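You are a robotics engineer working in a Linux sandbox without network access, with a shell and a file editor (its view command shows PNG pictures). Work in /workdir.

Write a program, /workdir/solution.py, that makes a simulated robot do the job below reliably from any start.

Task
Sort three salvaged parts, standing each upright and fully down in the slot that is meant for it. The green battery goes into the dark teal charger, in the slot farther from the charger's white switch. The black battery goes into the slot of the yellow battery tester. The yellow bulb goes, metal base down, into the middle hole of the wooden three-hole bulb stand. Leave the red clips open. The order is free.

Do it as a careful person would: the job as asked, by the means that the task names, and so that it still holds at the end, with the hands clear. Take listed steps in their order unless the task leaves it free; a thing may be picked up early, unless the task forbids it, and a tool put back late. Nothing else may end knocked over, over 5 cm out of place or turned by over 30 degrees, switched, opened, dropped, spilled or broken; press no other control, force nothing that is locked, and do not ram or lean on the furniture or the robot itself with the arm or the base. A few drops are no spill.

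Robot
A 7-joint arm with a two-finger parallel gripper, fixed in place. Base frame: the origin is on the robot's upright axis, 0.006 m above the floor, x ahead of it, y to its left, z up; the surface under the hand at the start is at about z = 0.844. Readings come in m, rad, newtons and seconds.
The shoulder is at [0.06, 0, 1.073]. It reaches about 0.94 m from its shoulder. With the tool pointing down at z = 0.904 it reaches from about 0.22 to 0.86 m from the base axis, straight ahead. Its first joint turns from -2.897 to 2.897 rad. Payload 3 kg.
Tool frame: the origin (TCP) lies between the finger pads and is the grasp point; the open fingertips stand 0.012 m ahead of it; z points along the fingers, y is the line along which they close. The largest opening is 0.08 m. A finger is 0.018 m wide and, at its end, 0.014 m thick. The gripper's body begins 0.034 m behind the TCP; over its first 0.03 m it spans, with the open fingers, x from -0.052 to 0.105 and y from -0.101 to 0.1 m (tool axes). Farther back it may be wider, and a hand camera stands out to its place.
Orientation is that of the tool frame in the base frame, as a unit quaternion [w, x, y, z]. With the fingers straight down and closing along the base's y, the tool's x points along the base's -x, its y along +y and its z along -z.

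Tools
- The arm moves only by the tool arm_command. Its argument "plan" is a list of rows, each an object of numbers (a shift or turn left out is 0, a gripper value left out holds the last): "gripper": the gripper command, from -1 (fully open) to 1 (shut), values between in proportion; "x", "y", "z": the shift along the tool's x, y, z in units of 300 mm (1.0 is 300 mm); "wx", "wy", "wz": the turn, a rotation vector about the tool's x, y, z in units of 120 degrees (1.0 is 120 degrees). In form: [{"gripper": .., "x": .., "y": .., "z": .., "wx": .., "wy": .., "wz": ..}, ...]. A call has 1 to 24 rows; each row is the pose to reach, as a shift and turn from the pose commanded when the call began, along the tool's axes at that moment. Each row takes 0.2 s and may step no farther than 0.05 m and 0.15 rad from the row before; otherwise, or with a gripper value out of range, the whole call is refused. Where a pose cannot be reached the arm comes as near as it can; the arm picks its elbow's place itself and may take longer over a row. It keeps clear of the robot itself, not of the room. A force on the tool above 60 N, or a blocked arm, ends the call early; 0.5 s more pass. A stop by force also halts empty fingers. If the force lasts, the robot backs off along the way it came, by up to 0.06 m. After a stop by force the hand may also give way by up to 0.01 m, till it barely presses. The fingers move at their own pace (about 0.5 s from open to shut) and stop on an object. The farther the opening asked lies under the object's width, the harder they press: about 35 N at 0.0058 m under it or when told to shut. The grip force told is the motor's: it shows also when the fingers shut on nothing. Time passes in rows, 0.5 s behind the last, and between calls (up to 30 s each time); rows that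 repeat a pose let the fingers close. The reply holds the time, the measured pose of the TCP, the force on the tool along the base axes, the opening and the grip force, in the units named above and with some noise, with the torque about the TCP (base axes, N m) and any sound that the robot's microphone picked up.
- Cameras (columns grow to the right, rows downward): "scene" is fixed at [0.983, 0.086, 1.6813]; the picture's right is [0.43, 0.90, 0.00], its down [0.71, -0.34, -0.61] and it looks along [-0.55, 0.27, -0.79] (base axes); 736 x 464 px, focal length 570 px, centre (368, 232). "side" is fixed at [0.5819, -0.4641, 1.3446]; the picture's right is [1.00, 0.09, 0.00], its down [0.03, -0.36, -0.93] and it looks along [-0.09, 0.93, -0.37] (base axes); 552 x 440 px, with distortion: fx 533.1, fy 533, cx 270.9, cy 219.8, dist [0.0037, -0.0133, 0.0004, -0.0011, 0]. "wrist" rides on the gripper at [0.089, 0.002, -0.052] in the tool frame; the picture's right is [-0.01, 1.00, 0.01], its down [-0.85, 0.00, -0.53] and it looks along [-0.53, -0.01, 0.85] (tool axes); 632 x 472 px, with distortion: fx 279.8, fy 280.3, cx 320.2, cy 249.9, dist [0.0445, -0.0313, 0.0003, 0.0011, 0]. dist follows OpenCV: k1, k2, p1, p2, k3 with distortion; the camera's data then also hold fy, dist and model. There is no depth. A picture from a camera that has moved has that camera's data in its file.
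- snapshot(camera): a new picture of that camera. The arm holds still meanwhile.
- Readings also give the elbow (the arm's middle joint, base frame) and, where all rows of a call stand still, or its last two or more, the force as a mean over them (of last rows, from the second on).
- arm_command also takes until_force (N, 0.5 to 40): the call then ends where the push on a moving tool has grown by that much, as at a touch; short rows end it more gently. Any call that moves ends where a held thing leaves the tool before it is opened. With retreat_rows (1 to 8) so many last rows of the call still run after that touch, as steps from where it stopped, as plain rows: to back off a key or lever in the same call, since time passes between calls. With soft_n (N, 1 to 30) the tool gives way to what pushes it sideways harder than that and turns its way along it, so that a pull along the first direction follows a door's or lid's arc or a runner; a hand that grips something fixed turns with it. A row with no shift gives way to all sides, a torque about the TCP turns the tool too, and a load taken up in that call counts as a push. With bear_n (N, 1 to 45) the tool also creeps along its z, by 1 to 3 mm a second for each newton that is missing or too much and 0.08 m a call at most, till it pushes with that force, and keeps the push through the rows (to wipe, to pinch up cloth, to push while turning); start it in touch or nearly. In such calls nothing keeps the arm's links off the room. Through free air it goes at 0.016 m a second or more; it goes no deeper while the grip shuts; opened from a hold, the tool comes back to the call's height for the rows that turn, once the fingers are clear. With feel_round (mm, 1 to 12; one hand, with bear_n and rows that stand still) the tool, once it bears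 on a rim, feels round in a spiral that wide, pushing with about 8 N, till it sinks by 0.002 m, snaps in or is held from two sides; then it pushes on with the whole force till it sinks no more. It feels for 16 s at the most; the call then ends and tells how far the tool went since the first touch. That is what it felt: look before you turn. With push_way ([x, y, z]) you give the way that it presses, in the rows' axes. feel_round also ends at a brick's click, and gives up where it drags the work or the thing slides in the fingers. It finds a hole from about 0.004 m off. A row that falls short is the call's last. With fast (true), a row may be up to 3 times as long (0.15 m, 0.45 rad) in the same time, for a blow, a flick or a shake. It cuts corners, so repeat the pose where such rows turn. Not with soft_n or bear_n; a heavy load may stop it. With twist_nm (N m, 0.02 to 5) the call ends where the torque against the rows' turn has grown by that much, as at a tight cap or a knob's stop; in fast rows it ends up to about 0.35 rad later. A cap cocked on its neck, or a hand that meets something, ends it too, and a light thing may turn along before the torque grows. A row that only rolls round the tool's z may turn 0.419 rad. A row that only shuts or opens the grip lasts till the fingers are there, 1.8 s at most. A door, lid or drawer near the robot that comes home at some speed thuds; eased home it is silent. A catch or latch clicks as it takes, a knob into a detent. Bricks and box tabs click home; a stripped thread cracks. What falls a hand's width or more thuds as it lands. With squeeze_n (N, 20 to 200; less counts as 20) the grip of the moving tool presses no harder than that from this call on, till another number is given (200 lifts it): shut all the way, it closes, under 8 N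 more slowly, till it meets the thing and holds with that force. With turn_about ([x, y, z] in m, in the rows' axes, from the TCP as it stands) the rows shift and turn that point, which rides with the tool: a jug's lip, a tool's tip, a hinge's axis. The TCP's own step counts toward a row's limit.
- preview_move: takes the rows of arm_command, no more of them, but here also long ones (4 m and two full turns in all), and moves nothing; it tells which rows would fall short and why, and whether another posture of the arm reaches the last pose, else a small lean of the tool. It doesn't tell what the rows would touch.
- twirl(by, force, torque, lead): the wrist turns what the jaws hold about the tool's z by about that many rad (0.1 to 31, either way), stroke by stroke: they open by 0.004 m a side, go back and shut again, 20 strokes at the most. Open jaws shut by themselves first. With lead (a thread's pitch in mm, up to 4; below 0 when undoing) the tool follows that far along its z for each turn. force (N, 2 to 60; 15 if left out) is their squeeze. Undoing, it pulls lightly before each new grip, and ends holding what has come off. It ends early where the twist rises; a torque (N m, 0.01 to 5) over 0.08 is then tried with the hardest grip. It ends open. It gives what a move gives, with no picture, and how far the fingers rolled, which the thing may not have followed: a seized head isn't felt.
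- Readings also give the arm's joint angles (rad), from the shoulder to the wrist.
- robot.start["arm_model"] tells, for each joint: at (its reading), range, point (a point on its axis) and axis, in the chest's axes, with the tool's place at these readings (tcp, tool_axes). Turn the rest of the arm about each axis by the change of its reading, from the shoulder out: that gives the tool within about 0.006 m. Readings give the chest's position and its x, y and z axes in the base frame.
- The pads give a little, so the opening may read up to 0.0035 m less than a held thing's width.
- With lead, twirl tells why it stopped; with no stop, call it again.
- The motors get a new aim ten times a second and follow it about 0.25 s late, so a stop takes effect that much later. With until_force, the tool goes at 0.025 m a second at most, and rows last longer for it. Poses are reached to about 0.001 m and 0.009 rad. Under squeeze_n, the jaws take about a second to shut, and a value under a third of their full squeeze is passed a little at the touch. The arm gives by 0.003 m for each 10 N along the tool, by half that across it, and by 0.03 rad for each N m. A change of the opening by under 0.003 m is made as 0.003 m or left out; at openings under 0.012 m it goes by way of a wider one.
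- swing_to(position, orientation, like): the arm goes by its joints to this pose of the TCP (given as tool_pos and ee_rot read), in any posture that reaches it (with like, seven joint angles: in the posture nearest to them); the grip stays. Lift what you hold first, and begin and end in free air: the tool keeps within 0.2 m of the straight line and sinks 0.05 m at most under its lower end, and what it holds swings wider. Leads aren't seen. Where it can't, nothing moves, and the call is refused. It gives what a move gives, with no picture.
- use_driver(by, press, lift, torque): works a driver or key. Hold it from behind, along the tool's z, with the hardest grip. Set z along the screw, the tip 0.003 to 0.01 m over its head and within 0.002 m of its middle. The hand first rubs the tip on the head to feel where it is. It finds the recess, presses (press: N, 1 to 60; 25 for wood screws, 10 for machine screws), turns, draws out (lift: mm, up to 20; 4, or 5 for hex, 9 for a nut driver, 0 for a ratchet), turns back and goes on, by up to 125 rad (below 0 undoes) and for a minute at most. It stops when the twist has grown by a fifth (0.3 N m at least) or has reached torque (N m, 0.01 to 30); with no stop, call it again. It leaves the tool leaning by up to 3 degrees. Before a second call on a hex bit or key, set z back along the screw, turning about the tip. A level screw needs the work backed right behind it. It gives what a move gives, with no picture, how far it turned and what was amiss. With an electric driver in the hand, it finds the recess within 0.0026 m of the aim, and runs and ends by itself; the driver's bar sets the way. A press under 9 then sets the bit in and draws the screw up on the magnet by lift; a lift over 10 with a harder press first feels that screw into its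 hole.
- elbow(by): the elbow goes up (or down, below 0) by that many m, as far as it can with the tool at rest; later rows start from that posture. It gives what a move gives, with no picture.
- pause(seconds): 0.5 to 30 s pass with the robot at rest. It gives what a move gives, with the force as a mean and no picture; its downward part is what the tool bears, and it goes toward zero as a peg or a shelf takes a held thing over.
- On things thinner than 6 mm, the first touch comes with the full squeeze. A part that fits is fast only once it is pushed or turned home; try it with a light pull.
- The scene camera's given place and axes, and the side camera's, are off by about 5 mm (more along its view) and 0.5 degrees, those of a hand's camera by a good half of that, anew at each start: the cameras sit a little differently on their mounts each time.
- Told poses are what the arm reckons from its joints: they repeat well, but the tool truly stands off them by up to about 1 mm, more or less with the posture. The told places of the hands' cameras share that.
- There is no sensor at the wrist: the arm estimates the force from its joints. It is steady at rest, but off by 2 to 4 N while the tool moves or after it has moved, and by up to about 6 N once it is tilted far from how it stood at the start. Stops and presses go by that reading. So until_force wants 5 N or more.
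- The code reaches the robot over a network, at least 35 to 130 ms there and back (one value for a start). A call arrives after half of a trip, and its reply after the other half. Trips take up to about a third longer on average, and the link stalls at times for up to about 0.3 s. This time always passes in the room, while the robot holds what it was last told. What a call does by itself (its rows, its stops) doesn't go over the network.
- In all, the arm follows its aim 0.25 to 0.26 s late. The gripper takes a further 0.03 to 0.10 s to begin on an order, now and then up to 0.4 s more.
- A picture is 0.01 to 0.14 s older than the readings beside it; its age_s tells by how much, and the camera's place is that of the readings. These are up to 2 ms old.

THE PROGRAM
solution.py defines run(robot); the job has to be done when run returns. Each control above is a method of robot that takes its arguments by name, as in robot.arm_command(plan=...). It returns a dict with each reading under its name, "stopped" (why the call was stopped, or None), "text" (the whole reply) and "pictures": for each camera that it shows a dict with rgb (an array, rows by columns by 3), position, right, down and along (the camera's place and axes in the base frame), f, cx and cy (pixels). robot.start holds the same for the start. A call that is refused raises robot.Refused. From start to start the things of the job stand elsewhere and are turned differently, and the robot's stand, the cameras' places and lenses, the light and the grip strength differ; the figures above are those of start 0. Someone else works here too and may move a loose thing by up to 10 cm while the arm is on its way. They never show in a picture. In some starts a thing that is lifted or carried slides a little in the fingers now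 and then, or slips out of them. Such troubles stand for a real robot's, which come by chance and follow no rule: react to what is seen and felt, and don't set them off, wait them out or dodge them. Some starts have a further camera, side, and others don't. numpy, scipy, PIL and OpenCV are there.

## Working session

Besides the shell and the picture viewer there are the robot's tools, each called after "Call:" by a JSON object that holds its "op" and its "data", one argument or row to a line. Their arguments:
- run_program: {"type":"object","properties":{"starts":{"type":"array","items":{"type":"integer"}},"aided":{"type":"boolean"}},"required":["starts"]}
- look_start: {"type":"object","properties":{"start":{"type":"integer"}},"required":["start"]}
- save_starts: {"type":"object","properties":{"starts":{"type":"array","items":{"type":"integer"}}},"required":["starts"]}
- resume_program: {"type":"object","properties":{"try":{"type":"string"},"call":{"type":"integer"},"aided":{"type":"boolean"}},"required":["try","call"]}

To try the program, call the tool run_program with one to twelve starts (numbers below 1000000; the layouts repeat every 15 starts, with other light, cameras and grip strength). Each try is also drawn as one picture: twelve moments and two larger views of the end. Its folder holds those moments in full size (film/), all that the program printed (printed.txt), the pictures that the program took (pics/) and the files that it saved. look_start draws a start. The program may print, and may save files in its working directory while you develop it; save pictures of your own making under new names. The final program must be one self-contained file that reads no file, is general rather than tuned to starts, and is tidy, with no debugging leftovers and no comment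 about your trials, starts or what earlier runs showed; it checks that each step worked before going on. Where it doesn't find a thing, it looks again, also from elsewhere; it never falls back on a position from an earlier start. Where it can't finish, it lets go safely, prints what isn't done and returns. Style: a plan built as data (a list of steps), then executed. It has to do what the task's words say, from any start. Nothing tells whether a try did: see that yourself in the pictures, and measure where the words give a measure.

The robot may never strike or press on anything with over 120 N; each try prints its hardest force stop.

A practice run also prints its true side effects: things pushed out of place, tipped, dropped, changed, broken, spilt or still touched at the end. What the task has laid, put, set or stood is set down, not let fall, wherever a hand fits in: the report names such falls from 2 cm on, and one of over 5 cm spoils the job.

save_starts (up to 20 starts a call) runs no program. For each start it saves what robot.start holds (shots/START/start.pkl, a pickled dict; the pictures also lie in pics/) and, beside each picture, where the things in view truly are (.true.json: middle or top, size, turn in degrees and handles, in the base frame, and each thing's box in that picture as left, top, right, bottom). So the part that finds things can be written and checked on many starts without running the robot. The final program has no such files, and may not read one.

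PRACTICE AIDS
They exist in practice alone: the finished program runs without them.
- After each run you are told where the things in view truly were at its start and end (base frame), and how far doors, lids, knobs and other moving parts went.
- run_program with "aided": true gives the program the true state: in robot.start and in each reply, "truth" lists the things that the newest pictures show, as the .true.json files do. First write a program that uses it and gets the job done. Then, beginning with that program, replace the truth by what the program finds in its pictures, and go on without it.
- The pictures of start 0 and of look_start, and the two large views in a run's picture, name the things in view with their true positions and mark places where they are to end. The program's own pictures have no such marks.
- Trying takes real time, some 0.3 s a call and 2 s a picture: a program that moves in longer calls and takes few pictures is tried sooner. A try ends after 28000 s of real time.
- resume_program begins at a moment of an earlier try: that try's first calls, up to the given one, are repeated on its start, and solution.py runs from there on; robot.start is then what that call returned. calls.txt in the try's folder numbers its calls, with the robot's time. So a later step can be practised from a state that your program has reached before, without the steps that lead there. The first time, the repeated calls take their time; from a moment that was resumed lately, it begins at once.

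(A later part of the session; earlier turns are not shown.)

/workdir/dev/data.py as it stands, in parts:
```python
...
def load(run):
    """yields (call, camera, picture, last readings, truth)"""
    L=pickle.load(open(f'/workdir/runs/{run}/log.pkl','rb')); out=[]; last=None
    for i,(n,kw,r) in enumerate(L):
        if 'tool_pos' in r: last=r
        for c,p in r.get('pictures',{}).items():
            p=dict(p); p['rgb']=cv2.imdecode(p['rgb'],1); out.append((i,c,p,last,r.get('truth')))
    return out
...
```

```bash
cd /workdir/dev && cat parts/f_find*; cat fo.py; cat ed.py
```

```text
# ---------------------------------------------------------------- finding things roughly

WOOD = (190, 145, 85)
# What a box-like thing looks like from above: patches (left, right, front, back in mm; colour),
# the first of which holds the rest.
CHARGER_TOP = [(-28, 118, -68, 28, (48, 66, 73)), (-15, 61, -58, -34, (140, 150, 130)),
               (86, 104, -22, 6, (195, 193, 185)), (-8, 8, -8, 8, (32, 40, 44)), (32, 48, -8, 8, (32, 40, 44))]
TESTER_TOP = [(-41, 41, -94, 22, (190, 140, 35)), (-31, 31, -53, -27, (150, 158, 132)),
              (-25, 25, -46, -34, (115, 122, 104)), (-15, 15, -85, -67, (72, 68, 62)), (-12, 12, -12, 14, (48, 42, 36))]
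RED_BOX_TOP = [(-62, 62, -54, 54, (160, 130, 90)), (-46, 46, -38, 38, (140, 28, 22))]
# Heights over the table.
CHARGER_HEIGHT, TESTER_HEIGHT, STAND_HEIGHT, RED_BOX_HEIGHT, LAMP_HEIGHT = 0.034, 0.028, 0.012, 0.06, 0.04
Spot = namedtuple("Spot", "score pose")


def tones(rgb):
    """Lightness, redness and yellowness as logarithms, so that light and colour cast only add."""
    red, green, blue = np.moveaxis(np.log(np.maximum(rgb, 0) + np.float32(14)), -1, 0)
    return np.stack([(red + green) / 2, red - green, (red + green) / 2 - blue], axis=-1).astype(np.float32)


def greyness(tone):
    return ramp(np.hypot(tone[..., 1] - 0.03, tone[..., 2] - 0.08), 0.35, 0.2)


def tones_at(view, points):
    """The tones at a table of points, and whether the view shows each."""
    pixels = view.project(points)
    seen = view.shows(pixels, 1)
    if view.tool:
        seen[seen] = ~behind_hand(view.camera.p, points[seen], view.tool, view.opening)
    return tones(view.colours(pixels)), seen


def level_grid(centre, reach, cell, height):
    steps = np.arange(-round(reach / cell), round(reach / cell) + 1) * cell
    x, y = np.meshgrid(centre[0] + steps, centre[1] + steps)
    return np.stack([x, y, np.full(x.shape, height)], axis=-1)


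def wood_tone(view, table):
    """The usual tone of the table top in this view."""
    plan, seen = tones_at(view, level_grid(view.camera.p, 1.2, 0.02, table))
    plan = plan[seen & (plan[..., 2] > 0.3) & (plan[..., 1] > 0) & (plan[..., 1] < plan[..., 2])]
    return np.median(plan, axis=0) if len(plan) > 10 else tones(np.array(WOOD))


def best_spots(places, score, axes=np.eye(3), count=8):
    """The best few of the places that lie apart from each other."""
    scores = np.concatenate([np.zeros(0)] + [score(places[k:k + 4000, None]) for k in range(0, len(places), 4000)])
    spots = []
    while len(spots) < count and scores.max(initial=0) > 0.1:
        best = np.argmax(scores)
        spots.append(Spot(scores[best], Pose(places[best], axes)))
        scores[apart(places, places[best]) < 0.04] = 0
    return spots


def spot_top(patches, height, view, table, centre, reach):
    """Where the top of a box-like thing matches the view best."""
    cell = 0.004 if reach > 0.3 else 0.002
    left, right, front, back = patches[0][:4]
    paint = np.zeros((back - front, right - left, 3), np.float32)
    for x0, x1, y0, y1, colour in patches:
        paint[y0 - front:y1 - front, x0 - left:x1 - left] = colour
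    size = round((right - left) / 1000 / cell), round((back - front) / 1000 / cell)
    pattern = tones(cv2.resize(cv2.GaussianBlur(paint, (0, 0), 2), size, interpolation=cv2.INTER_AREA))
    pattern -= pattern.mean(axis=(0, 1))
    own_spread = 3 * np.mean(pattern ** 2)

    grid = level_grid(centre, reach + 0.12, cell, table + height)
    plan, seen = tones_at(view, grid)
    if seen.sum() < size[0] * size[1]:
        return []
    plan[~seen] = np.median(plan[seen], axis=0)
    plan = cv2.GaussianBlur(np.dstack([plan, seen.astype(np.float32)]), (0, 0), 0.002 / cell)
    hull = cv2.convexHull(np.argwhere(seen)[:, ::-1].astype(np.float32))[:, 0]

    def window_mean(image):
        return cv2.blur(image, size, anchor=(0, 0))[:image.shape[0] - size[1] + 1, :image.shape[1] - size[0] + 1]

    def squared(image):
        return np.einsum("ijk,ijk->ij", image, image)

    def match(yaw):
        axes = turn(UP * yaw)
        flat = axes[:2, :2]
        corner = flat @ (hull @ flat).min(axis=0)
        extent = np.maximum(np.ptp(hull @ flat, axis=0).astype(int), size)
        turned = cv2.warpAffine(plan, np.column_stack([flat, corner]), extent.tolist(),
                                flags=cv2.INTER_LINEAR | cv2.WARP_INVERSE_MAP)
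        image, means = np.ascontiguousarray(turned[..., :3]), window_mean(turned)
        spread = np.maximum(window_mean(squared(image)) - squared(means[..., :3]), 0.4 * own_spread)
        score = cv2.matchTemplate(image, pattern, cv2.TM_CCORR) / (size[0] * size[1])
        score = score / np.sqrt(own_spread * spread) * (means[..., 3] > 0.8)
        row, column = np.unravel_index(np.argmax(score), score.shape)
        origin = grid[0, 0, :2] + cell * (corner + flat @ [column - 0.5, row - 0.5]) - flat @ [left, front] / 1000
        return Spot(score[row, column], Pose(np.r_[origin, table + height], axes))

    best = Spot(0, Pose(centre, np.eye(3)))
    for turns in (np.arange(-180, 180, 8), np.arange(-4, 5)):
        best = max(map(match, bearing(best.pose.R[:, 0]) + np.radians(turns)), key=lambda spot: spot.score)
    return [Spot(ramp(best.score, 0.35, 0.85), best.pose)]


def spot_globes(yellow, height, view, table, centre, reach):
    """Round outlines of a bulb's size that are yellow, or else white or grey, inside."""
    wood = wood_tone(view, table)
    angles = np.arange(20)[:, None] * np.pi / 10

    def likeness(tone):
        if yellow:
            return ramp(tone[..., 2] - wood[2], 0.0, 0.2) * ramp(tone[..., 1] - 0.35 * tone[..., 2], 0.2, 0.05)
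        return greyness(tone) * ramp(tone[..., 0] - wood[0], -0.8, -0.5)

    def score(middle):
        ahead = unit(middle - view.camera.p)
        across = unit(np.cross(ahead, view.camera.R[:, 1]))
        around = GLOBE_RADIUS * (np.cos(angles) * across + np.sin(angles) * np.cross(ahead, across))
        inner, seen = tones_at(view, middle + 0.8 * around)
        core, outer = (tones(view.colours(view.project(middle + k * around))) for k in (0.35, 1.2))
        contrast = ramp(np.linalg.norm((inner - outer) * [0.5, 1, 1], axis=2), 0.05, 0.3)
        even = ramp(np.linalg.norm((inner - np.median(inner, axis=1)[:, None]) * [0.4, 1, 0.6], axis=2), 0.35, 0.15)
        return np.mean(contrast * even * likeness(inner) * seen, axis=1) * ramp(likeness(core).mean(axis=1), 0.2, 0.7)

    grid = level_grid(centre, reach, 0.004, table + height)
    tone, seen = tones_at(view, grid)
    return best_spots(grid[seen & (likeness(tone) > 0.2)], score)


def spot_bulb(*where, lying=False):
    """The yellow bulb, in the lamp's socket or in the stand, or else lying on the table."""
    heights = [GLOBE_RADIUS] if lying else [LAMP_HEIGHT - BULB_FOOT, STAND_HEIGHT - BULB_FOOT]
    return [spot for height in heights for spot in spot_globes(True, height, *where)]


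def spot_stand(*where):
    """The stand's middle hole lies halfway between the two pale bulbs in it."""
    spots = []
    for a, b in itertools.combinations(spot_globes(False, STAND_HEIGHT - BULB_FOOT, *where), 2):
        spacing = ramp(abs(apart(a.pose.p, b.pose.p) - 2 * HOLE_SPACING), 0.03, 0.012)
        pose = Pose((a.pose.p + b.pose.p) / 2 + BULB_FOOT * UP, turn(UP * bearing(a.pose.p - b.pose.p)))
        spots.append(Spot(a.score * b.score * spacing, pose))
    return spots


def spot_battery(green, view, table, centre, reach, lying=False):
    """Green, or else black, rods of a battery's size with a silver end."""
    wood = wood_tone(view, table)

    def depth_of_colour(tone):
        return -2.5 * tone[..., 1] if green else wood[0] - tone[..., 0]

    def likeness(tone):
        if green:
            return ramp(tone[..., 1], -0.03, -0.15) * ramp(tone[..., 2], -0.12, 0.0)
        return ramp(tone[..., 1], -0.17, -0.08) * greyness(tone) * ramp(depth_of_colour(tone), 0.1, 0.5)

    def score(axis, origin):
        side = unit(np.cross(axis, view.camera.p - origin))
        front = origin + 0.006 * np.cross(side, axis)
        rows = front + np.linspace(BATTERY_FOOT + 0.004, BATTERY_CAP - 0.004, 6)[:, None] * axis
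        across = np.array([tones(view.colours(view.project(rows + k * side)))
                           for k in (-0.0105, -0.005, -0.0025, 0.0, 0.0025, 0.005, 0.0105)])
        depth = depth_of_colour(across)
        sleeve = np.minimum(depth[1:3].max(axis=0), depth[4:6].max(axis=0)) / 2 + depth[1:6].max(axis=0) / 2
        narrow = ramp(sleeve - np.maximum(depth[0], depth[6]), 0.05, 0.6).mean(axis=1)
        ends, seen = tones_at(view, front + np.array([[-0.002], [0.001], [0.004], [BATTERY_FOOT - 0.007]]) * axis)
        paler = ramp(np.median(sleeve, axis=1)[:, None] - depth_of_colour(ends), 0.05, 0.6)
        silver = np.mean(greyness(ends[:, :3]) * paler[:, :3], axis=1)
        return narrow * likeness(across[1:6].mean(axis=(0, 2))) * silver * (0.6 + 0.4 * paler[:, 3]) * seen.all(axis=1)

    grid = level_grid(centre, reach, 0.003 if reach > 0.3 else 0.002, table + (0.011 if lying else 0.025))
    tone, shown = tones_at(view, grid)
    ridge = cv2.morphologyEx(depth_of_colour(tone).astype(np.float32), cv2.MORPH_TOPHAT, np.ones((11, 11)))
    middles = grid[ndimage.binary_dilation(shown & (likeness(tone) > 0.3) & (ridge > 0.25), iterations=2)]
    axes = [heading(angle) for angle in np.radians(np.arange(0, 360, 12))] if lying else [UP]
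    spots = [spot for axis in axes for spot in best_spots(middles + 0.02 * axis, partial(score, axis), axes_along(axis))]
    return sorted(spots, key=lambda spot: -spot.score)[:30]


# edges, body and spot tell what a thing is like; middle is where to look at, from that distance.
Thing = namedtuple("Thing", "edges body spot middle distance")
THINGS = {
    "charger": Thing(charger_edges, CHARGER_BODY, partial(spot_top, CHARGER_TOP, CHARGER_HEIGHT), (0.03, -0.02, 0.01), 0.2),
    "tester": Thing(tester_edges, TESTER_BODY, partial(spot_top, TESTER_TOP, TESTER_HEIGHT), (0, -0.025, 0.01), 0.19),
    "bulb stand": Thing(stand_edges, STAND_BODY, spot_stand, (0, 0, 0.02), 0.25),
    "red box": Thing(None, RED_BOX_BODY, partial(spot_top, RED_BOX_TOP, RED_BOX_HEIGHT), (0, 0, 0), 0.25),
    "green battery": Thing(battery_edges, BATTERY_BODY, partial(spot_battery, True), (0, 0, -0.01), 0.17),
    "black battery": Thing(battery_edges, BATTERY_BODY, partial(spot_battery, False), (0, 0, -0.01), 0.17),
    "yellow bulb": Thing(bulb_edges, BULB_BODY, spot_bulb, (0, 0, 0), 0.19),
}

# How a part is handled. in_hand: its origin in the tool frame; play: how far it may slide and turn there;
# stand_offs: shifts from the slot at which the camera sees both; grips: the hand's pitch, its roll and
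# its yaw against the holder's back, in degrees.
Part = namedtuple("Part", "foot top width opening push in_hand play stand_offs grips")
BATTERY = Part(BATTERY_FOOT, BATTERY_NUB, width=0.014, opening=0.036, push=45, in_hand=(0.002, 0, 0.001),
               play=(0.0004, 0.0003, 0.004, 0.003, 0.04, 0),
               stand_offs=[(-0.055, 0, 0.05), (-0.03, 0.045, 0.05), (-0.03, -0.045, 0.05), (0, 0.06, 0.06), (0, -0.06, 0.06)],
               grips=[(pitch, 0, 0) for pitch in range(10, 47, 3)])
BULB = Part(BULB_FOOT, GLOBE_RADIUS, width=0.06, opening=0.08, push=15, in_hand=(0, 0, 0.003),
            play=(0.003, 0.003, 0.004, 0.05, 0.07, 0), stand_offs=[(0, 0, 0.12)],
            grips=[(0, side * roll, -side * 90) for side in (1, -1) for roll in range(10, 38, 3)])
PARTS = {"green battery": BATTERY, "black battery": BATTERY, "yellow bulb": BULB}


"""fo.py size cols run:call[,call] ... : overlays of the fits noted at those calls"""
from data import *
size,cols=int(sys.argv[1]),int(sys.argv[2]); ims=[]
for a in sys.argv[3:]:
    run,calls=a.split(':'); L=pickle.load(open(f'/workdir/runs/{run}/log.pkl','rb')); F=pickle.load(open(f'/workdir/runs/{run}/fits.pkl','rb'))
    for i,name,k,u,ok in F:
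        if str(i) not in calls.split(','): continue
        rgb=cv2.imdecode(L[k][2]['pictures']['wrist']['rgb'],1)
        c=((u.max(0)+u.min(0))/2).round(); n=int((np.ptp(u,axis=0).max()+40)//2*2); s=size/n
        im=cv2.resize(cv2.getRectSubPix(rgb,(n,n),tuple(c-.5))[...,::-1],(size,size),interpolation=cv2.INTER_CUBIC)
        for p,o in zip(u,ok): cv2.circle(im,tuple((((p-c+n/2+.5)*s-.5)*16).astype(int)),24,(0,255,0) if o else (0,0,255),-1,cv2.LINE_AA,4)
        cv2.putText(im,f'{run[4:]} {i}/{k}',(2,14),0,.5,(255,255,0),1); ims.append(im)
mont(ims,cols,'m1.png')
def sub(f,*pairs):
    s=open(f'parts/{f}.py').read()
    for a,b in zip(pairs[::2],pairs[1::2]):
        assert a in s,(f,a); s=s.replace(a,b)
    open(f'parts/{f}.py','w').write(s)
def span(f,a,b,new):
    s=open(f'parts/{f}.py').read(); i=s.index(a); j=s.index(b,i) if b else len(s); open(f'parts/{f}.py','w').write(s[:i]+new+s[j:])
```

```bash
cd /workdir && grep -v "STEP\|\] look\|\] travel" runs/010_start0/notes.txt | cut -c1-150; echo; grep  "TROUBLE\|REFUSED\|candidates" runs/010_start5/notes.txt runs/010_start6/notes.txt runs/010_start9/notes.txt -h | cut -c1-200
```

```text
[7] mount [-1.497  1.396  2.218  5.243 -2.928  3.401] [0.818 0.864]
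[7] candidates charger 4 [(1.16, array([0.532, 0.666, 0.884]))]
[7] candidates tester 4 [(1.51, array([0.506, 0.184, 0.878]))]
[7] candidates bulb stand 4 [(1.88, array([0.586, 0.317, 0.862])), (0.47, array([0.48 , 0.367, 0.862])), (0.13, array([0.764, 0.643, 0.862]))]
[7] candidates red box 4 [(1.59, array([0.408, 0.605, 0.91 ]))]
[7] candidates green battery 4 [(3.18, array([0.43 , 0.395, 0.895]))]
[7] candidates black battery 4 [(2.74, array([0.442, 0.491, 0.895])), (1.22, array([0.892, 0.578, 0.895])), (0.8, array([0.619, 0.794, 0.895]))]
[7] candidates yellow bulb 4 [(0.86, array([0.808, 0.413, 0.966])), (0.44, array([0.832, 0.421, 0.938])), (0.36, array([0.416, 0.169, 0.938]))]
[14] candidates tester 3 [(1.93, array([0.509, 0.187, 0.878]))]
[14] measure tester 3 [0.507 0.186 0.872] moved [-1.757 -0.21  -5.671] support 0.86 ERR [0.3 0.3 0.3]
[14] mount [-1.645  0.945  2.326  0.704 -1.526  2.715] [0.705 0.727 0.893] ERR [0.1 0.7 0.9]
[18] candidates charger 2 [(0.86, array([0.541, 0.675, 0.879]))]
[18] measure charger 2 [0.539 0.675 0.88 ] moved [-1.709  0.593  0.711] support 0.94 ERR [-0.8  0.4  1.6]
[22] candidates charger 2 [(0.96, array([0.541, 0.675, 0.879]))]
[22] measure charger 2 [0.539 0.676 0.879] moved [-1.517  0.161  0.489] support 0.91 ERR [-0.7  0.6  1.3]
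[26] candidates green battery 2 [(1.3, array([0.434, 0.397, 0.89 ]))]
[26] measure green battery 2 [0.437 0.399 0.89 ] moved [2.305 1.381 0.613] support 0.75 ERR [-0.4 -0.3  0.7]
[26] grip [16.   0.  -7.5] 0.67 pick yaw -26
[29] measure green battery 1 [0.438 0.399 0.893] moved [0.984 0.064 2.501] support 0.74 ERR [ 0.5 -0.2  3.2]
[31] measure green battery 1 [0.437 0.399 0.891] moved [ 0.118 -0.049  0.325] support 0.72 ERR [-0.3 -0.3  1. ]
[37] in hand [ 0.   0.1 -3.4  0.4  5.3] support 0.64 ERR [-0.7  0.2 12.1]
[37] measure charger 1 [0.539 0.675 0.879] moved [ 0.025 -0.164 -0.471] support 0.86 ERR [-0.7  0.5  0.9]
[40] short 11.1 [-2.1  1.   0.3] [ 0.92  0.92  0.07  1.08 -0.15  0.86 -2.84] TRUE OFFSET [ 0.  0. 25.] tilt 0
[41] press [-0.298 -0.25   0.   ] [-2.4  0.3  5.2]
[42] press [ 0.002 -0.05  -0.1  ] [-2.6 -0.3 10.7]
[43] press [ 0.402  0.65  -0.1  ] [-4.7 -2.  15.5]
[44] press [ 0.502  0.65  -0.1  ] [-5.1 -2.6 20.5]
[45] press [ 0.702  1.05  -0.1  ] [-5.7 -3.7 25.7]
[46] press [1.102 1.35  0.   ] [-6.  -3.9 31.4]
[47] press [ 1.302  1.55  -0.1  ] [-7.2 -5.7 36.3]
[48] press [ 1.302  1.55  -0.1  ] [-8.5 -8.2 39.9]
[49] press [ 1.402  1.55  -0.2  ] [ -8.3 -10.5  44.9]
[50] press [  2.302   2.65  -10.4  ] [-2.7 -4.7 38.4]
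[51] press [  2.302   2.65  -10.4  ] [-4.4 -6.2 44. ]
[52] press [  2.302   2.65  -10.5  ] [-5.8 -7.8 49.1]
[60] measure green battery 2 [0.538 0.675 0.921] moved [-0.992 -0.604 -0.032] support 0.60 ERR [0.3 1.  0.5]
[60] height -0.0
[65] candidates tester 2 [(0.97, array([0.512, 0.183, 0.873]))]
[65] measure tester 2 [0.507 0.186 0.873] moved [-4.6    3.872  0.368] support 0.88 ERR [0.  0.4 1.2]
[69] candidates black battery 2 [(1.29, array([0.448, 0.493, 0.89 ]))]
[69] measure black battery 2 [0.448 0.493 0.89 ] moved [0.033 0.109 0.596] support 0.72 ERR [0.3 0.5 0.6]
[69] grip [ 13.   0. -15.] 0.62 pick yaw 4
[72] measure black battery 1 [0.448 0.493 0.888] moved [-0.517 -0.537 -2.139] support 0.76 ERR [-0.2 -0.1 -1.5]
[74] measure black battery 1 [0.448 0.493 0.891] moved [ 0.019 -0.033  0.699] support 0.94 ERR [0.3 0.4 1.3]
[80] in hand [  0.1   0.   -2.7   0.3 -19.3] support 0.64 ERR [-0.9  0.3 10.2]
[80] measure tester 1 [0.507 0.187 0.873] moved [ 0.421  0.268 -0.453] support 0.97 ERR [0.4 0.7 0.8]
[83] short 10.0 [-1.9 -0.5  0.6] [ 0.42 -0.02 -0.02  2.58  0.06  0.38 -3.31] TRUE OFFSET [ 0.  0. 26.] tilt 1
[84] press [ 0.856 -0.06  -0.1  ] [-3.1 -1.2  7.7]
[85] press [ 0.756  0.14  -0.1  ] [-4.4 -2.7 15.5]
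[86] press [ 1.056  0.34  -0.1  ] [-4.9 -1.8 24.1]
[87] press [ 2.056  0.44  -0.3  ] [-6.3 -1.8 31.1]
[88] press [ 2.256  0.64  -3.5  ] [-6.3 -0.8 33.7]
[89] press [ 2.156  0.64  -5.2  ] [-5.8 -1.6 39.8]
[90] press [ 2.056  0.64  -5.4  ] [-8.8 -2.7 49.5]
[98] measure black battery 2 [0.507 0.187 0.915] moved [-0.261  0.371 -0.405] support 0.74 ERR [0.8 0.8 0. ]
[98] height -0.4
[102] candidates bulb stand 2 [(0.73, array([0.596, 0.317, 0.857]))]
[102] measure bulb stand 2 [0.6   0.318 0.858] moved [3.715 0.418 1.293] support 0.84 ERR [-0.  -0.2  2.1]
[106] candidates yellow bulb 2 [(1.19, array([0.828, 0.425, 0.961])), (0.45, array([0.856, 0.425, 0.933]))]
[106] measure yellow bulb 2 [0.833 0.427 0.961] moved [5.112 1.606 0.186] support 0.94 ERR [ 0.4 -0.   1. ]
[106] grip [  0. -31. -90.] 0.55 pick yaw 101
[109] measure yellow bulb 1 [0.833 0.427 0.961] moved [-0.12   0.203  0.331] support 0.96 ERR [0.2 0.2 1.4]
[111] measure yellow bulb 1 [0.834 0.427 0.961] moved [ 0.157  0.156 -0.095] support 0.86 ERR [0.5 0.1 0.9]
[114] REFUSED it found no way there; nothing moved [0.504, 0.822, -0.03, 1.098, 0.194, 0.7, 1.248] [ 0.55  0.7  -0.    1.04 -0.05  1.94 -1.68]
[117] in hand [  0.3   0.9   0.4 -65.9  -8.8] support 0.98 ERR [0.1 0.3 0.4]
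[117] measure bulb stand 1 [0.6   0.318 0.857] moved [ 0.047  0.125 -0.684] support 0.98 ERR [ 0.  -0.1  1.5]
[120] short -1.2 [-2.5 -2.2  1.4] [ 0.52  0.69  0.04  1.37 -0.06  1.56 -1.66] TRUE OFFSET [ 0. -1. 53.] tilt 0
[127] measure yellow bulb 2 [0.6   0.318 0.933] moved [-0.256 -0.178 -0.656] support 0.97 ERR [-0.3  0.6  1.5]
[127] height -0.7
cpu 42.3

[7] candidates charger 4 [(1.38, array([ 0.693, -0.532,  0.884]))]
[7] candidates tester 4 [(2.54, array([ 0.226, -0.415,  0.878]))]
[7] candidates bulb stand 4 [(2.16, array([ 0.338, -0.546,  0.862])), (0.45, array([ 0.396, -0.43 ,  0.862])), (0.16, array([ 0.308, -0.562,  0.862]))]
[7] candidates red box 4 [(0.56, array([ 0.633, -0.406,  0.91 ])), (0.22, array([ 0.644, -0.376,  0.91 ]))]
[7] candidates green battery 4 [(2.07, array([ 0.492, -0.307,  0.895]))]
[7] candidates black battery 4 [(1.17, array([ 0.555, -0.886,  0.895])), (0.86, array([ 0.522, -0.262,  0.895])), (0.43, array([ 0.624, -0.967,  0.895]))]
[7] candidates yellow bulb 4 [(1.44, array([ 0.404, -0.788,  0.966])), (0.73, array([ 0.388, -0.752,  0.966])), (0.7, array([ 0.416, -0.812,  0.938]))]
[13] candidates tester 3 [(1.94, array([ 0.225, -0.414,  0.878]))]
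[18] candidates charger 2 [(1.01, array([ 0.688, -0.529,  0.89 ]))]
[24] candidates charger 2 [(1.03, array([ 0.688, -0.531,  0.89 ]))]
[29] candidates green battery 2 [(1.28, array([ 0.488, -0.309,  0.901]))]
[54] candidates tester 2 [(1.01, array([ 0.229, -0.409,  0.884]))]
[55] TROUBLE there is no place from which to see the black battery
[59] candidates tester 2 [(1.01, array([ 0.229, -0.409,  0.884]))]
[60] TROUBLE there is no place from which to see the black battery
[64] candidates tester 2 [(0.98, array([ 0.229, -0.409,  0.884]))]
[65] TROUBLE there is no place from which to see the black battery
[69] candidates tester 2 [(1.01, array([ 0.229, -0.409,  0.884]))]
[70] TROUBLE there is no place from which to see the black battery
[75] candidates bulb stand 2 [(1.13, array([ 0.338, -0.538,  0.868]))]
[80] candidates yellow bulb 2 [(1.19, array([ 0.4  , -0.788,  0.972])), (0.35, array([ 0.4  , -0.804,  0.944])), (0.11, array([ 0.34 , -0.796,  0.944]))]
[7] candidates charger 4 [(1.05, array([0.846, 0.323, 0.884]))]
[7] candidates tester 4 [(1.71, array([0.448, 0.036, 0.878]))]
[7] candidates bulb stand 4 [(1.2, array([0.612, 0.045, 0.862])), (0.28, array([0.556, 0.165, 0.862])), (0.1, array([0.618, 0.185, 0.862]))]
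[7] candidates red box 4 [(0.95, array([0.719, 0.386, 0.91 ]))]
[7] candidates green battery 4 [(2.3, array([0.616, 0.234, 0.895]))]
[7] candidates black battery 4 [(2.31, array([0.556, 0.33 , 0.895])), (0.78, array([ 1.015, -0.003,  0.895])), (0.37, array([1.045, 0.015, 0.895]))]
[7] candidates yellow bulb 4 [(0.42, array([0.442, 0.021, 0.938])), (0.4, array([0.418, 0.065, 0.938])), (0.39, array([ 0.882, -0.059,  0.938]))]
[10] TROUBLE there is no place from which to see the tester
[17] candidates charger 4 [(1.12, array([0.849, 0.322, 0.884]))]
[17] candidates tester 4 [(1.72, array([0.448, 0.036, 0.878]))]
[17] candidates bulb stand 4 [(1.19, array([0.61 , 0.045, 0.862])), (0.28, array([0.556, 0.165, 0.862])), (0.12, array([0.578, 0.277, 0.862]))]
[17] candidates red box 4 [(0.94, array([0.72 , 0.387, 0.91 ]))]
[17] candidates green battery 4 [(2.28, array([0.616, 0.234, 0.895]))]
[17] candidates black battery 4 [(2.31, array([0.556, 0.33 , 0.895])), (0.75, array([ 1.024, -0.003,  0.895])), (0.32, array([0.574, 0.285, 0.895]))]
[17] candidates yellow bulb 4 [(0.5, array([ 0.878, -0.059,  0.938])), (0.41, array([0.418, 0.065, 0.938])), (0.38, array([ 0.842, -0.055,  0.966]))]
[24] candidates tester 3 [(1.83, array([0.448, 0.036, 0.878]))]
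[28] candidates charger 2 [(1.1, array([0.859, 0.323, 0.881]))]
[32] candidates charger 2 [(1.09, array([0.858, 0.323, 0.881]))]
[36] candidates green battery 2 [(1.29, array([0.62 , 0.236, 0.892]))]
[60] candidates tester 2 [(0.83, array([0.446, 0.042, 0.875]))]
[64] candidates black battery 2 [(1.22, array([0.558, 0.332, 0.892])), (0.31, array([0.528, 0.368, 0.892]))]
[89] candidates bulb stand 2 [(0.97, array([0.614, 0.045, 0.859])), (0.14, array([0.63 , 0.071, 0.859]))]
[93] candidates yellow bulb 2 [(0.42, array([ 0.866, -0.055,  0.963])), (0.33, array([ 0.878, -0.067,  0.935]))]
[7] candidates charger 4 [(0.8, array([0.653, 0.607, 0.884])), (0.11, array([0.609, 0.495, 0.884]))]
[7] candidates tester 4 [(1.85, array([0.519, 0.136, 0.878]))]
[7] candidates bulb stand 4 [(1.73, array([0.652, 0.243, 0.862])), (0.13, array([0.554, 0.315, 0.862])), (0.12, array([0.424, 0.375, 0.862]))]
[7] candidates red box 4 [(1.57, array([0.504, 0.586, 0.91 ]))]
[7] candidates green battery 4 [(2.19, array([0.444, 0.447, 0.895]))]
[7] candidates black battery 4 [(1.66, array([0.522, 0.402, 0.895])), (0.57, array([1.002, 0.459, 0.895])), (0.16, array([0.204, 0.117, 0.895]))]
[7] candidates yellow bulb 4 [(0.99, array([0.886, 0.299, 0.966])), (0.68, array([0.922, 0.319, 0.938])), (0.56, array([0.47 , 0.135, 0.938]))]
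[13] candidates tester 3 [(1.76, array([0.511, 0.137, 0.878]))]
[17] candidates charger 2 [(1.05, array([0.643, 0.6  , 0.893]))]
[21] candidates charger 2 [(1.07, array([0.643, 0.599, 0.893]))]
[25] candidates green battery 2 [(1.29, array([0.44 , 0.437, 0.904]))]
[49] candidates tester 2 [(1.11, array([0.509, 0.139, 0.887]))]
[53] candidates black battery 2 [(1.28, array([0.516, 0.394, 0.904]))]
[80] candidates bulb stand 2 [(0.83, array([0.638, 0.241, 0.871]))]
[84] candidates yellow bulb 2 [(1.28, array([0.886, 0.299, 0.975])), (0.38, array([0.894, 0.315, 0.947]))]
```

```bash
cd /workdir/dev && python3 fo.py 380 4 010_start0:31,37,74,80 010_start9:34,35,36 && grep -h "in hand\|short\|height" ../runs/010_start{5,6,9}/notes.txt | cut -c1-150; sed -n 28,42p ../runs/010_start0/calls.txt | cut -c1-200
```

```text
[40] in hand [-0.1  0.2  0.3  1.3  3.4] support 0.90 ERR [-0.3  0.2 -0.8]
[43] short -0.5 [ 0.2 -1.6  2.6] [-0.7   0.88  0.02  1.19 -0.14  0.76 -2.78] TRUE OFFSET [ 0. -1. 26.] tilt 0
[50] height -0.5
[91] in hand [ -1.   -0.8  -1.1 -79.2 -18. ] support 0.81 ERR [ 0.4  1.5 -1. ]
[94] short -0.3 [ 3.3 -0.9  1.6] [-1.07  0.6  -0.01  1.49 -0.07  1.52 -1.74] TRUE OFFSET [ 0.  0. 54.] tilt 2
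[101] height -0.2
[47] in hand [-0.3 -0.1  0.7 -0.3 20.7] support 0.87 ERR [-0.   0.1  0.6]
[50] short -0.4 [-0.4 -0.5  1.2] [ 0.4   1.04  0.03  0.95 -0.35  0.77 -2.43] TRUE OFFSET [ 1.  0. 25.] tilt 1
[56] height -0.7
[74] in hand [-0.1 -0.2 -0.1 -0.4  7.3] support 0.84 ERR [-0.4 -0.1 -0.2]
[77] short -0.6 [ 0.2 -0.3  0.8] [ 0.19 -0.25 -0.12  2.9  -0.06  0.25 -3.17] TRUE OFFSET [ 0.  0. 25.] tilt 0
[84] height -0.5
[103] in hand [-0.3  0.6 -0.   2.6 -5.5] support 0.91 ERR [ 0.4 -0.4 -0.1]
[106] short -0.6 [-0.2 -0.6  1.9] [0.04 0.14 0.11 2.42 0.83 0.17 0.46] TRUE OFFSET [ 0.  0. 54.] tilt 0
[113] height -0.5
[35] in hand [0.  0.1 0.4 0.3 8. ] support 0.89 ERR [-0.1 -0.2  1.1]
[38] short -0.3 [-0.6 -1.4  1.2] [ 0.79  0.93  0.04  1.09 -0.15  0.8  -2.8 ] TRUE OFFSET [-1.  0. 25.] tilt 0
[45] height -0.6
[64] in hand [ 0.   0.1 -1.1  0.4 -7.3] support 0.77 ERR [-0.5 -0.6  0.2]
[67] short -1.0 [-2.3 -1.7  1.5] [ 0.27 -0.05  0.06  2.63  1.06  0.3   1.56] TRUE OFFSET [ 0.  0. 25.] tilt 1
[75] height -0.6
[94] in hand [ -0.8   0.4  -0.5 -16.8  -2.3] support 0.91 ERR [-0.7  0.8 -0.8]
[97] short -0.7 [ 1.5 -2.1  1.3] [ 0.36  0.68  0.05  1.35 -0.05  1.59 -1.62] TRUE OFFSET [ 0. -1. 54.] tilt 0
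[104] height -0.3
28 49.8 s swing_to
29 49.9 s snapshot
30 53.3 s arm_command
31 53.3 s snapshot
32 54.5 s arm_command
33 56.1 s arm_command
34 57.4 s arm_command
35 59.4 s swing_to
36 60.6 s swing_to
37 60.7 s snapshot
38 62.4 s arm_command
39 64.9 s arm_command
40 64.9 s snapshot
41 65.7 s arm_command
42 66.4 s arm_command
```

View /workdir/dev/m1.png

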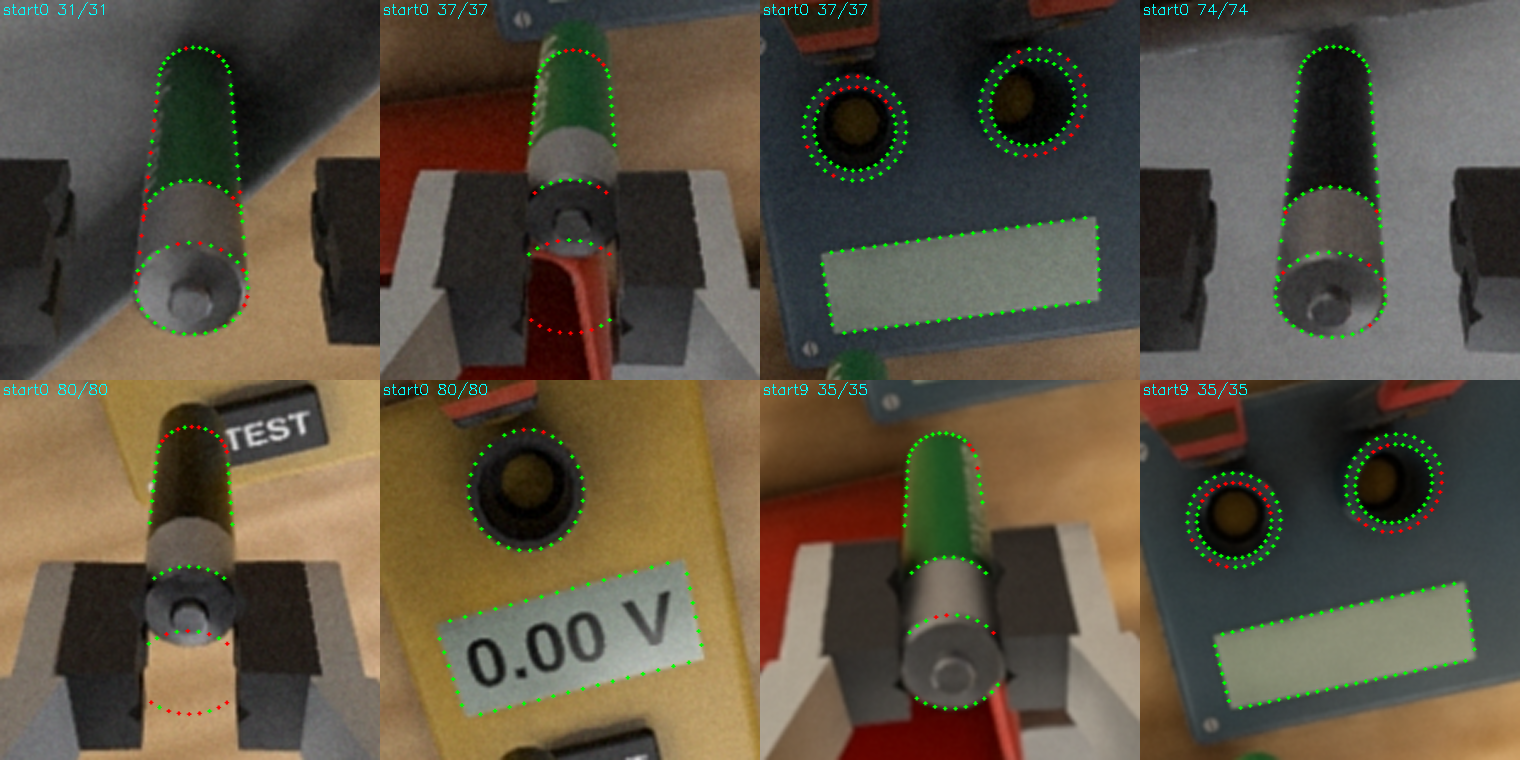

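```bash
cd /workdir/dev && cat > rd.py <<'E'
import pickle,sys,numpy as np
run=sys.argv[1]; L=pickle.load(open(f'/workdir/runs/{run}/log.pkl','rb'))
for rng in sys.argv[2:]:
    a,b=map(int,rng.split('-'))
    for i in range(a,min(b+1,len(L))):
        n,kw,r=L[i]
        if 'tool_pos' in r:
            t=[(x['name'][:5],np.round((np.array(x['centre'])-r['tool_pos'])*1e3,1).tolist()) for x in r.get('truth',[]) if x['name'] in('rechargeable battery','alkaline battery','light bulb') and np.linalg.norm(np.array(x['centre'])-r['tool_pos'])<.12]
            print(i,n[:5],r['time_s'],r['tool_pos'],r['gripper_width'],r['gripper_force'],r['wrist_force'],r['stopped'] or '',r.get('sound',''),t)
        else: print(i,n)
E
python3 rd.py 010_start0 30-39 73-80; grep -h "in hand" ../runs/009_start*/notes.txt; python3 - <<'E'
import pickle
L=pickle.load(open('/workdir/runs/010_start0/log.pkl','rb'))
print(L[35][2]['text']); print(L[35][2].keys())
E
```

```text
30 arm_c 53.3 [0.4345, 0.3981, 0.8905] 0.0355 0.0 [-1.2, 0.5, 0.6]   [('recha', [2.5, 0.9, -17.5]), ('alkal', [13.5, 94.9, -17.5])]
31 snapshot
32 arm_c 54.5 [0.4345, 0.3981, 0.8907] 0.0135 35.3 [-1.2, 0.5, 0.7]   [('recha', [2.5, 0.9, -17.7]), ('alkal', [13.5, 94.9, -17.7])]
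33 arm_c 56.1 [0.4341, 0.3983, 0.9236] 0.0132 0.4 [-0.5, 1.0, -2.3]   [('recha', [1.9, 0.7, -30.6]), ('alkal', [13.9, 94.7, -50.6])]
34 arm_c 57.4 [0.4213, 0.3931, 0.9717] 0.0124 35.1 [-1.4, 1.1, -2.2]   [('recha', [2.7, 0.9, -30.7])]
35 swing 59.4 [0.456, 0.5781, 1.065] 0.0121 34.8 [-2.0, 0.0, -0.8]   [('recha', [2.0, 1.9, -32.0])]
36 swing 60.6 [0.4968, 0.6367, 0.9716] 0.0121 34.7 [-2.7, 0.1, -0.2]   [('recha', [2.2, 1.3, -32.6])]
37 snapshot
38 arm_c 62.4 [0.5375, 0.674, 0.9621] 0.0121 35.0 [-2.2, 0.6, -0.8]   [('recha', [2.5, 1.0, -32.1])]
39 arm_c 64.9 [0.5374, 0.6737, 0.9361] 0.0121 35.4 [-2.1, 1.0, 0.3] stopped in row 9: the force on the tool changed by as much as was asked; the commanded pose now lies on the row's line, as far along as the tool got  [('recha', [2.6, 1.3, -33.1])]
73 arm_c 107.8 [0.4468, 0.4917, 0.8913] 0.0356 0.0 [-2.2, 0.0, 0.0]   [('alkal', [1.2, 1.3, -18.3])]
74 snapshot
75 arm_c 109.1 [0.4469, 0.4917, 0.8912] 0.0138 34.8 [-1.9, -0.3, 0.0]   [('alkal', [1.1, 1.3, -17.2])]
76 arm_c 110.6 [0.4469, 0.4914, 0.9239] 0.0125 35.1 [-2.8, -0.2, -2.7]   [('alkal', [1.1, 2.6, -29.9])]
77 arm_c 112.0 [0.4405, 0.4823, 0.9728] 0.0125 35.1 [-1.2, 0.9, -2.0]   [('alkal', [1.5, 2.7, -29.8])]
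78 swing 113.1 [0.4404, 0.4824, 1.0648] 0.0125 34.9 [-2.6, 1.0, -2.9]   [('alkal', [1.6, 2.6, -29.8])]
79 swing 115.0 [0.4568, 0.158, 0.9654] 0.0124 35.1 [-0.7, 1.8, 0.6]   [('alkal', [2.2, 1.0, -30.4])]
80 snapshot
[35] in hand [-0.141 -0.054  1.53   0.889  5.445] support 0.91 ERR [0.4 0.2 0.9]
[88] in hand [-0.083 -0.036 -0.373  1.298  7.711] support 0.95 ERR [-0.3  0.2  1.2]
[117] in hand [ 0.7    0.147 -1.33   7.384 -4.994] support 0.64 ERR [-2.5 -1.   3.7]
[35] in hand [ -0.073  -0.009  -1.196   0.205 -36.918] support 0.80 ERR [ 0.8 -0.1 -0.2]
[98] in hand [-0.044  0.257  0.92   0.45   8.973] support 0.95 ERR [-0.2  0.9  1.1]
[126] in hand [-1.166  0.08   1.3   10.08  30.733] support 0.78 ERR [0.4 1.5 2.3]
time_s: 59.4
tool_pos: [0.456, 0.5781, 1.065]
ee_rot: [-0.05, 0.923, 0.359, 0.133]
wrist_force: [-2.0, 0.0, -0.8]
moment: [-0.1, -0.38, -0.22]
gripper_width: 0.0121
gripper_force: 34.8
joint angles: [0.939, 0.333, 0.047, 1.719, -0.117, 0.819, -2.831]
elbow: [0.164, 0.1488, 1.3452]
chest position: [0.0001, 0.0002, 1.0731]
chest axes: [[1.0, 0.0001, 0.0], [-0.0001, 1.0, 0.0], [0.0, 0.0, 1.0]]
dict_keys(['stopped', 'text', 'time_s', 'tool_pos', 'ee_rot', 'wrist_force', 'moment', 'gripper_width', 'gripper_force', 'joint angles', 'elbow', 'chest position', 'chest axes', 'truth', 'pictures'])
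```

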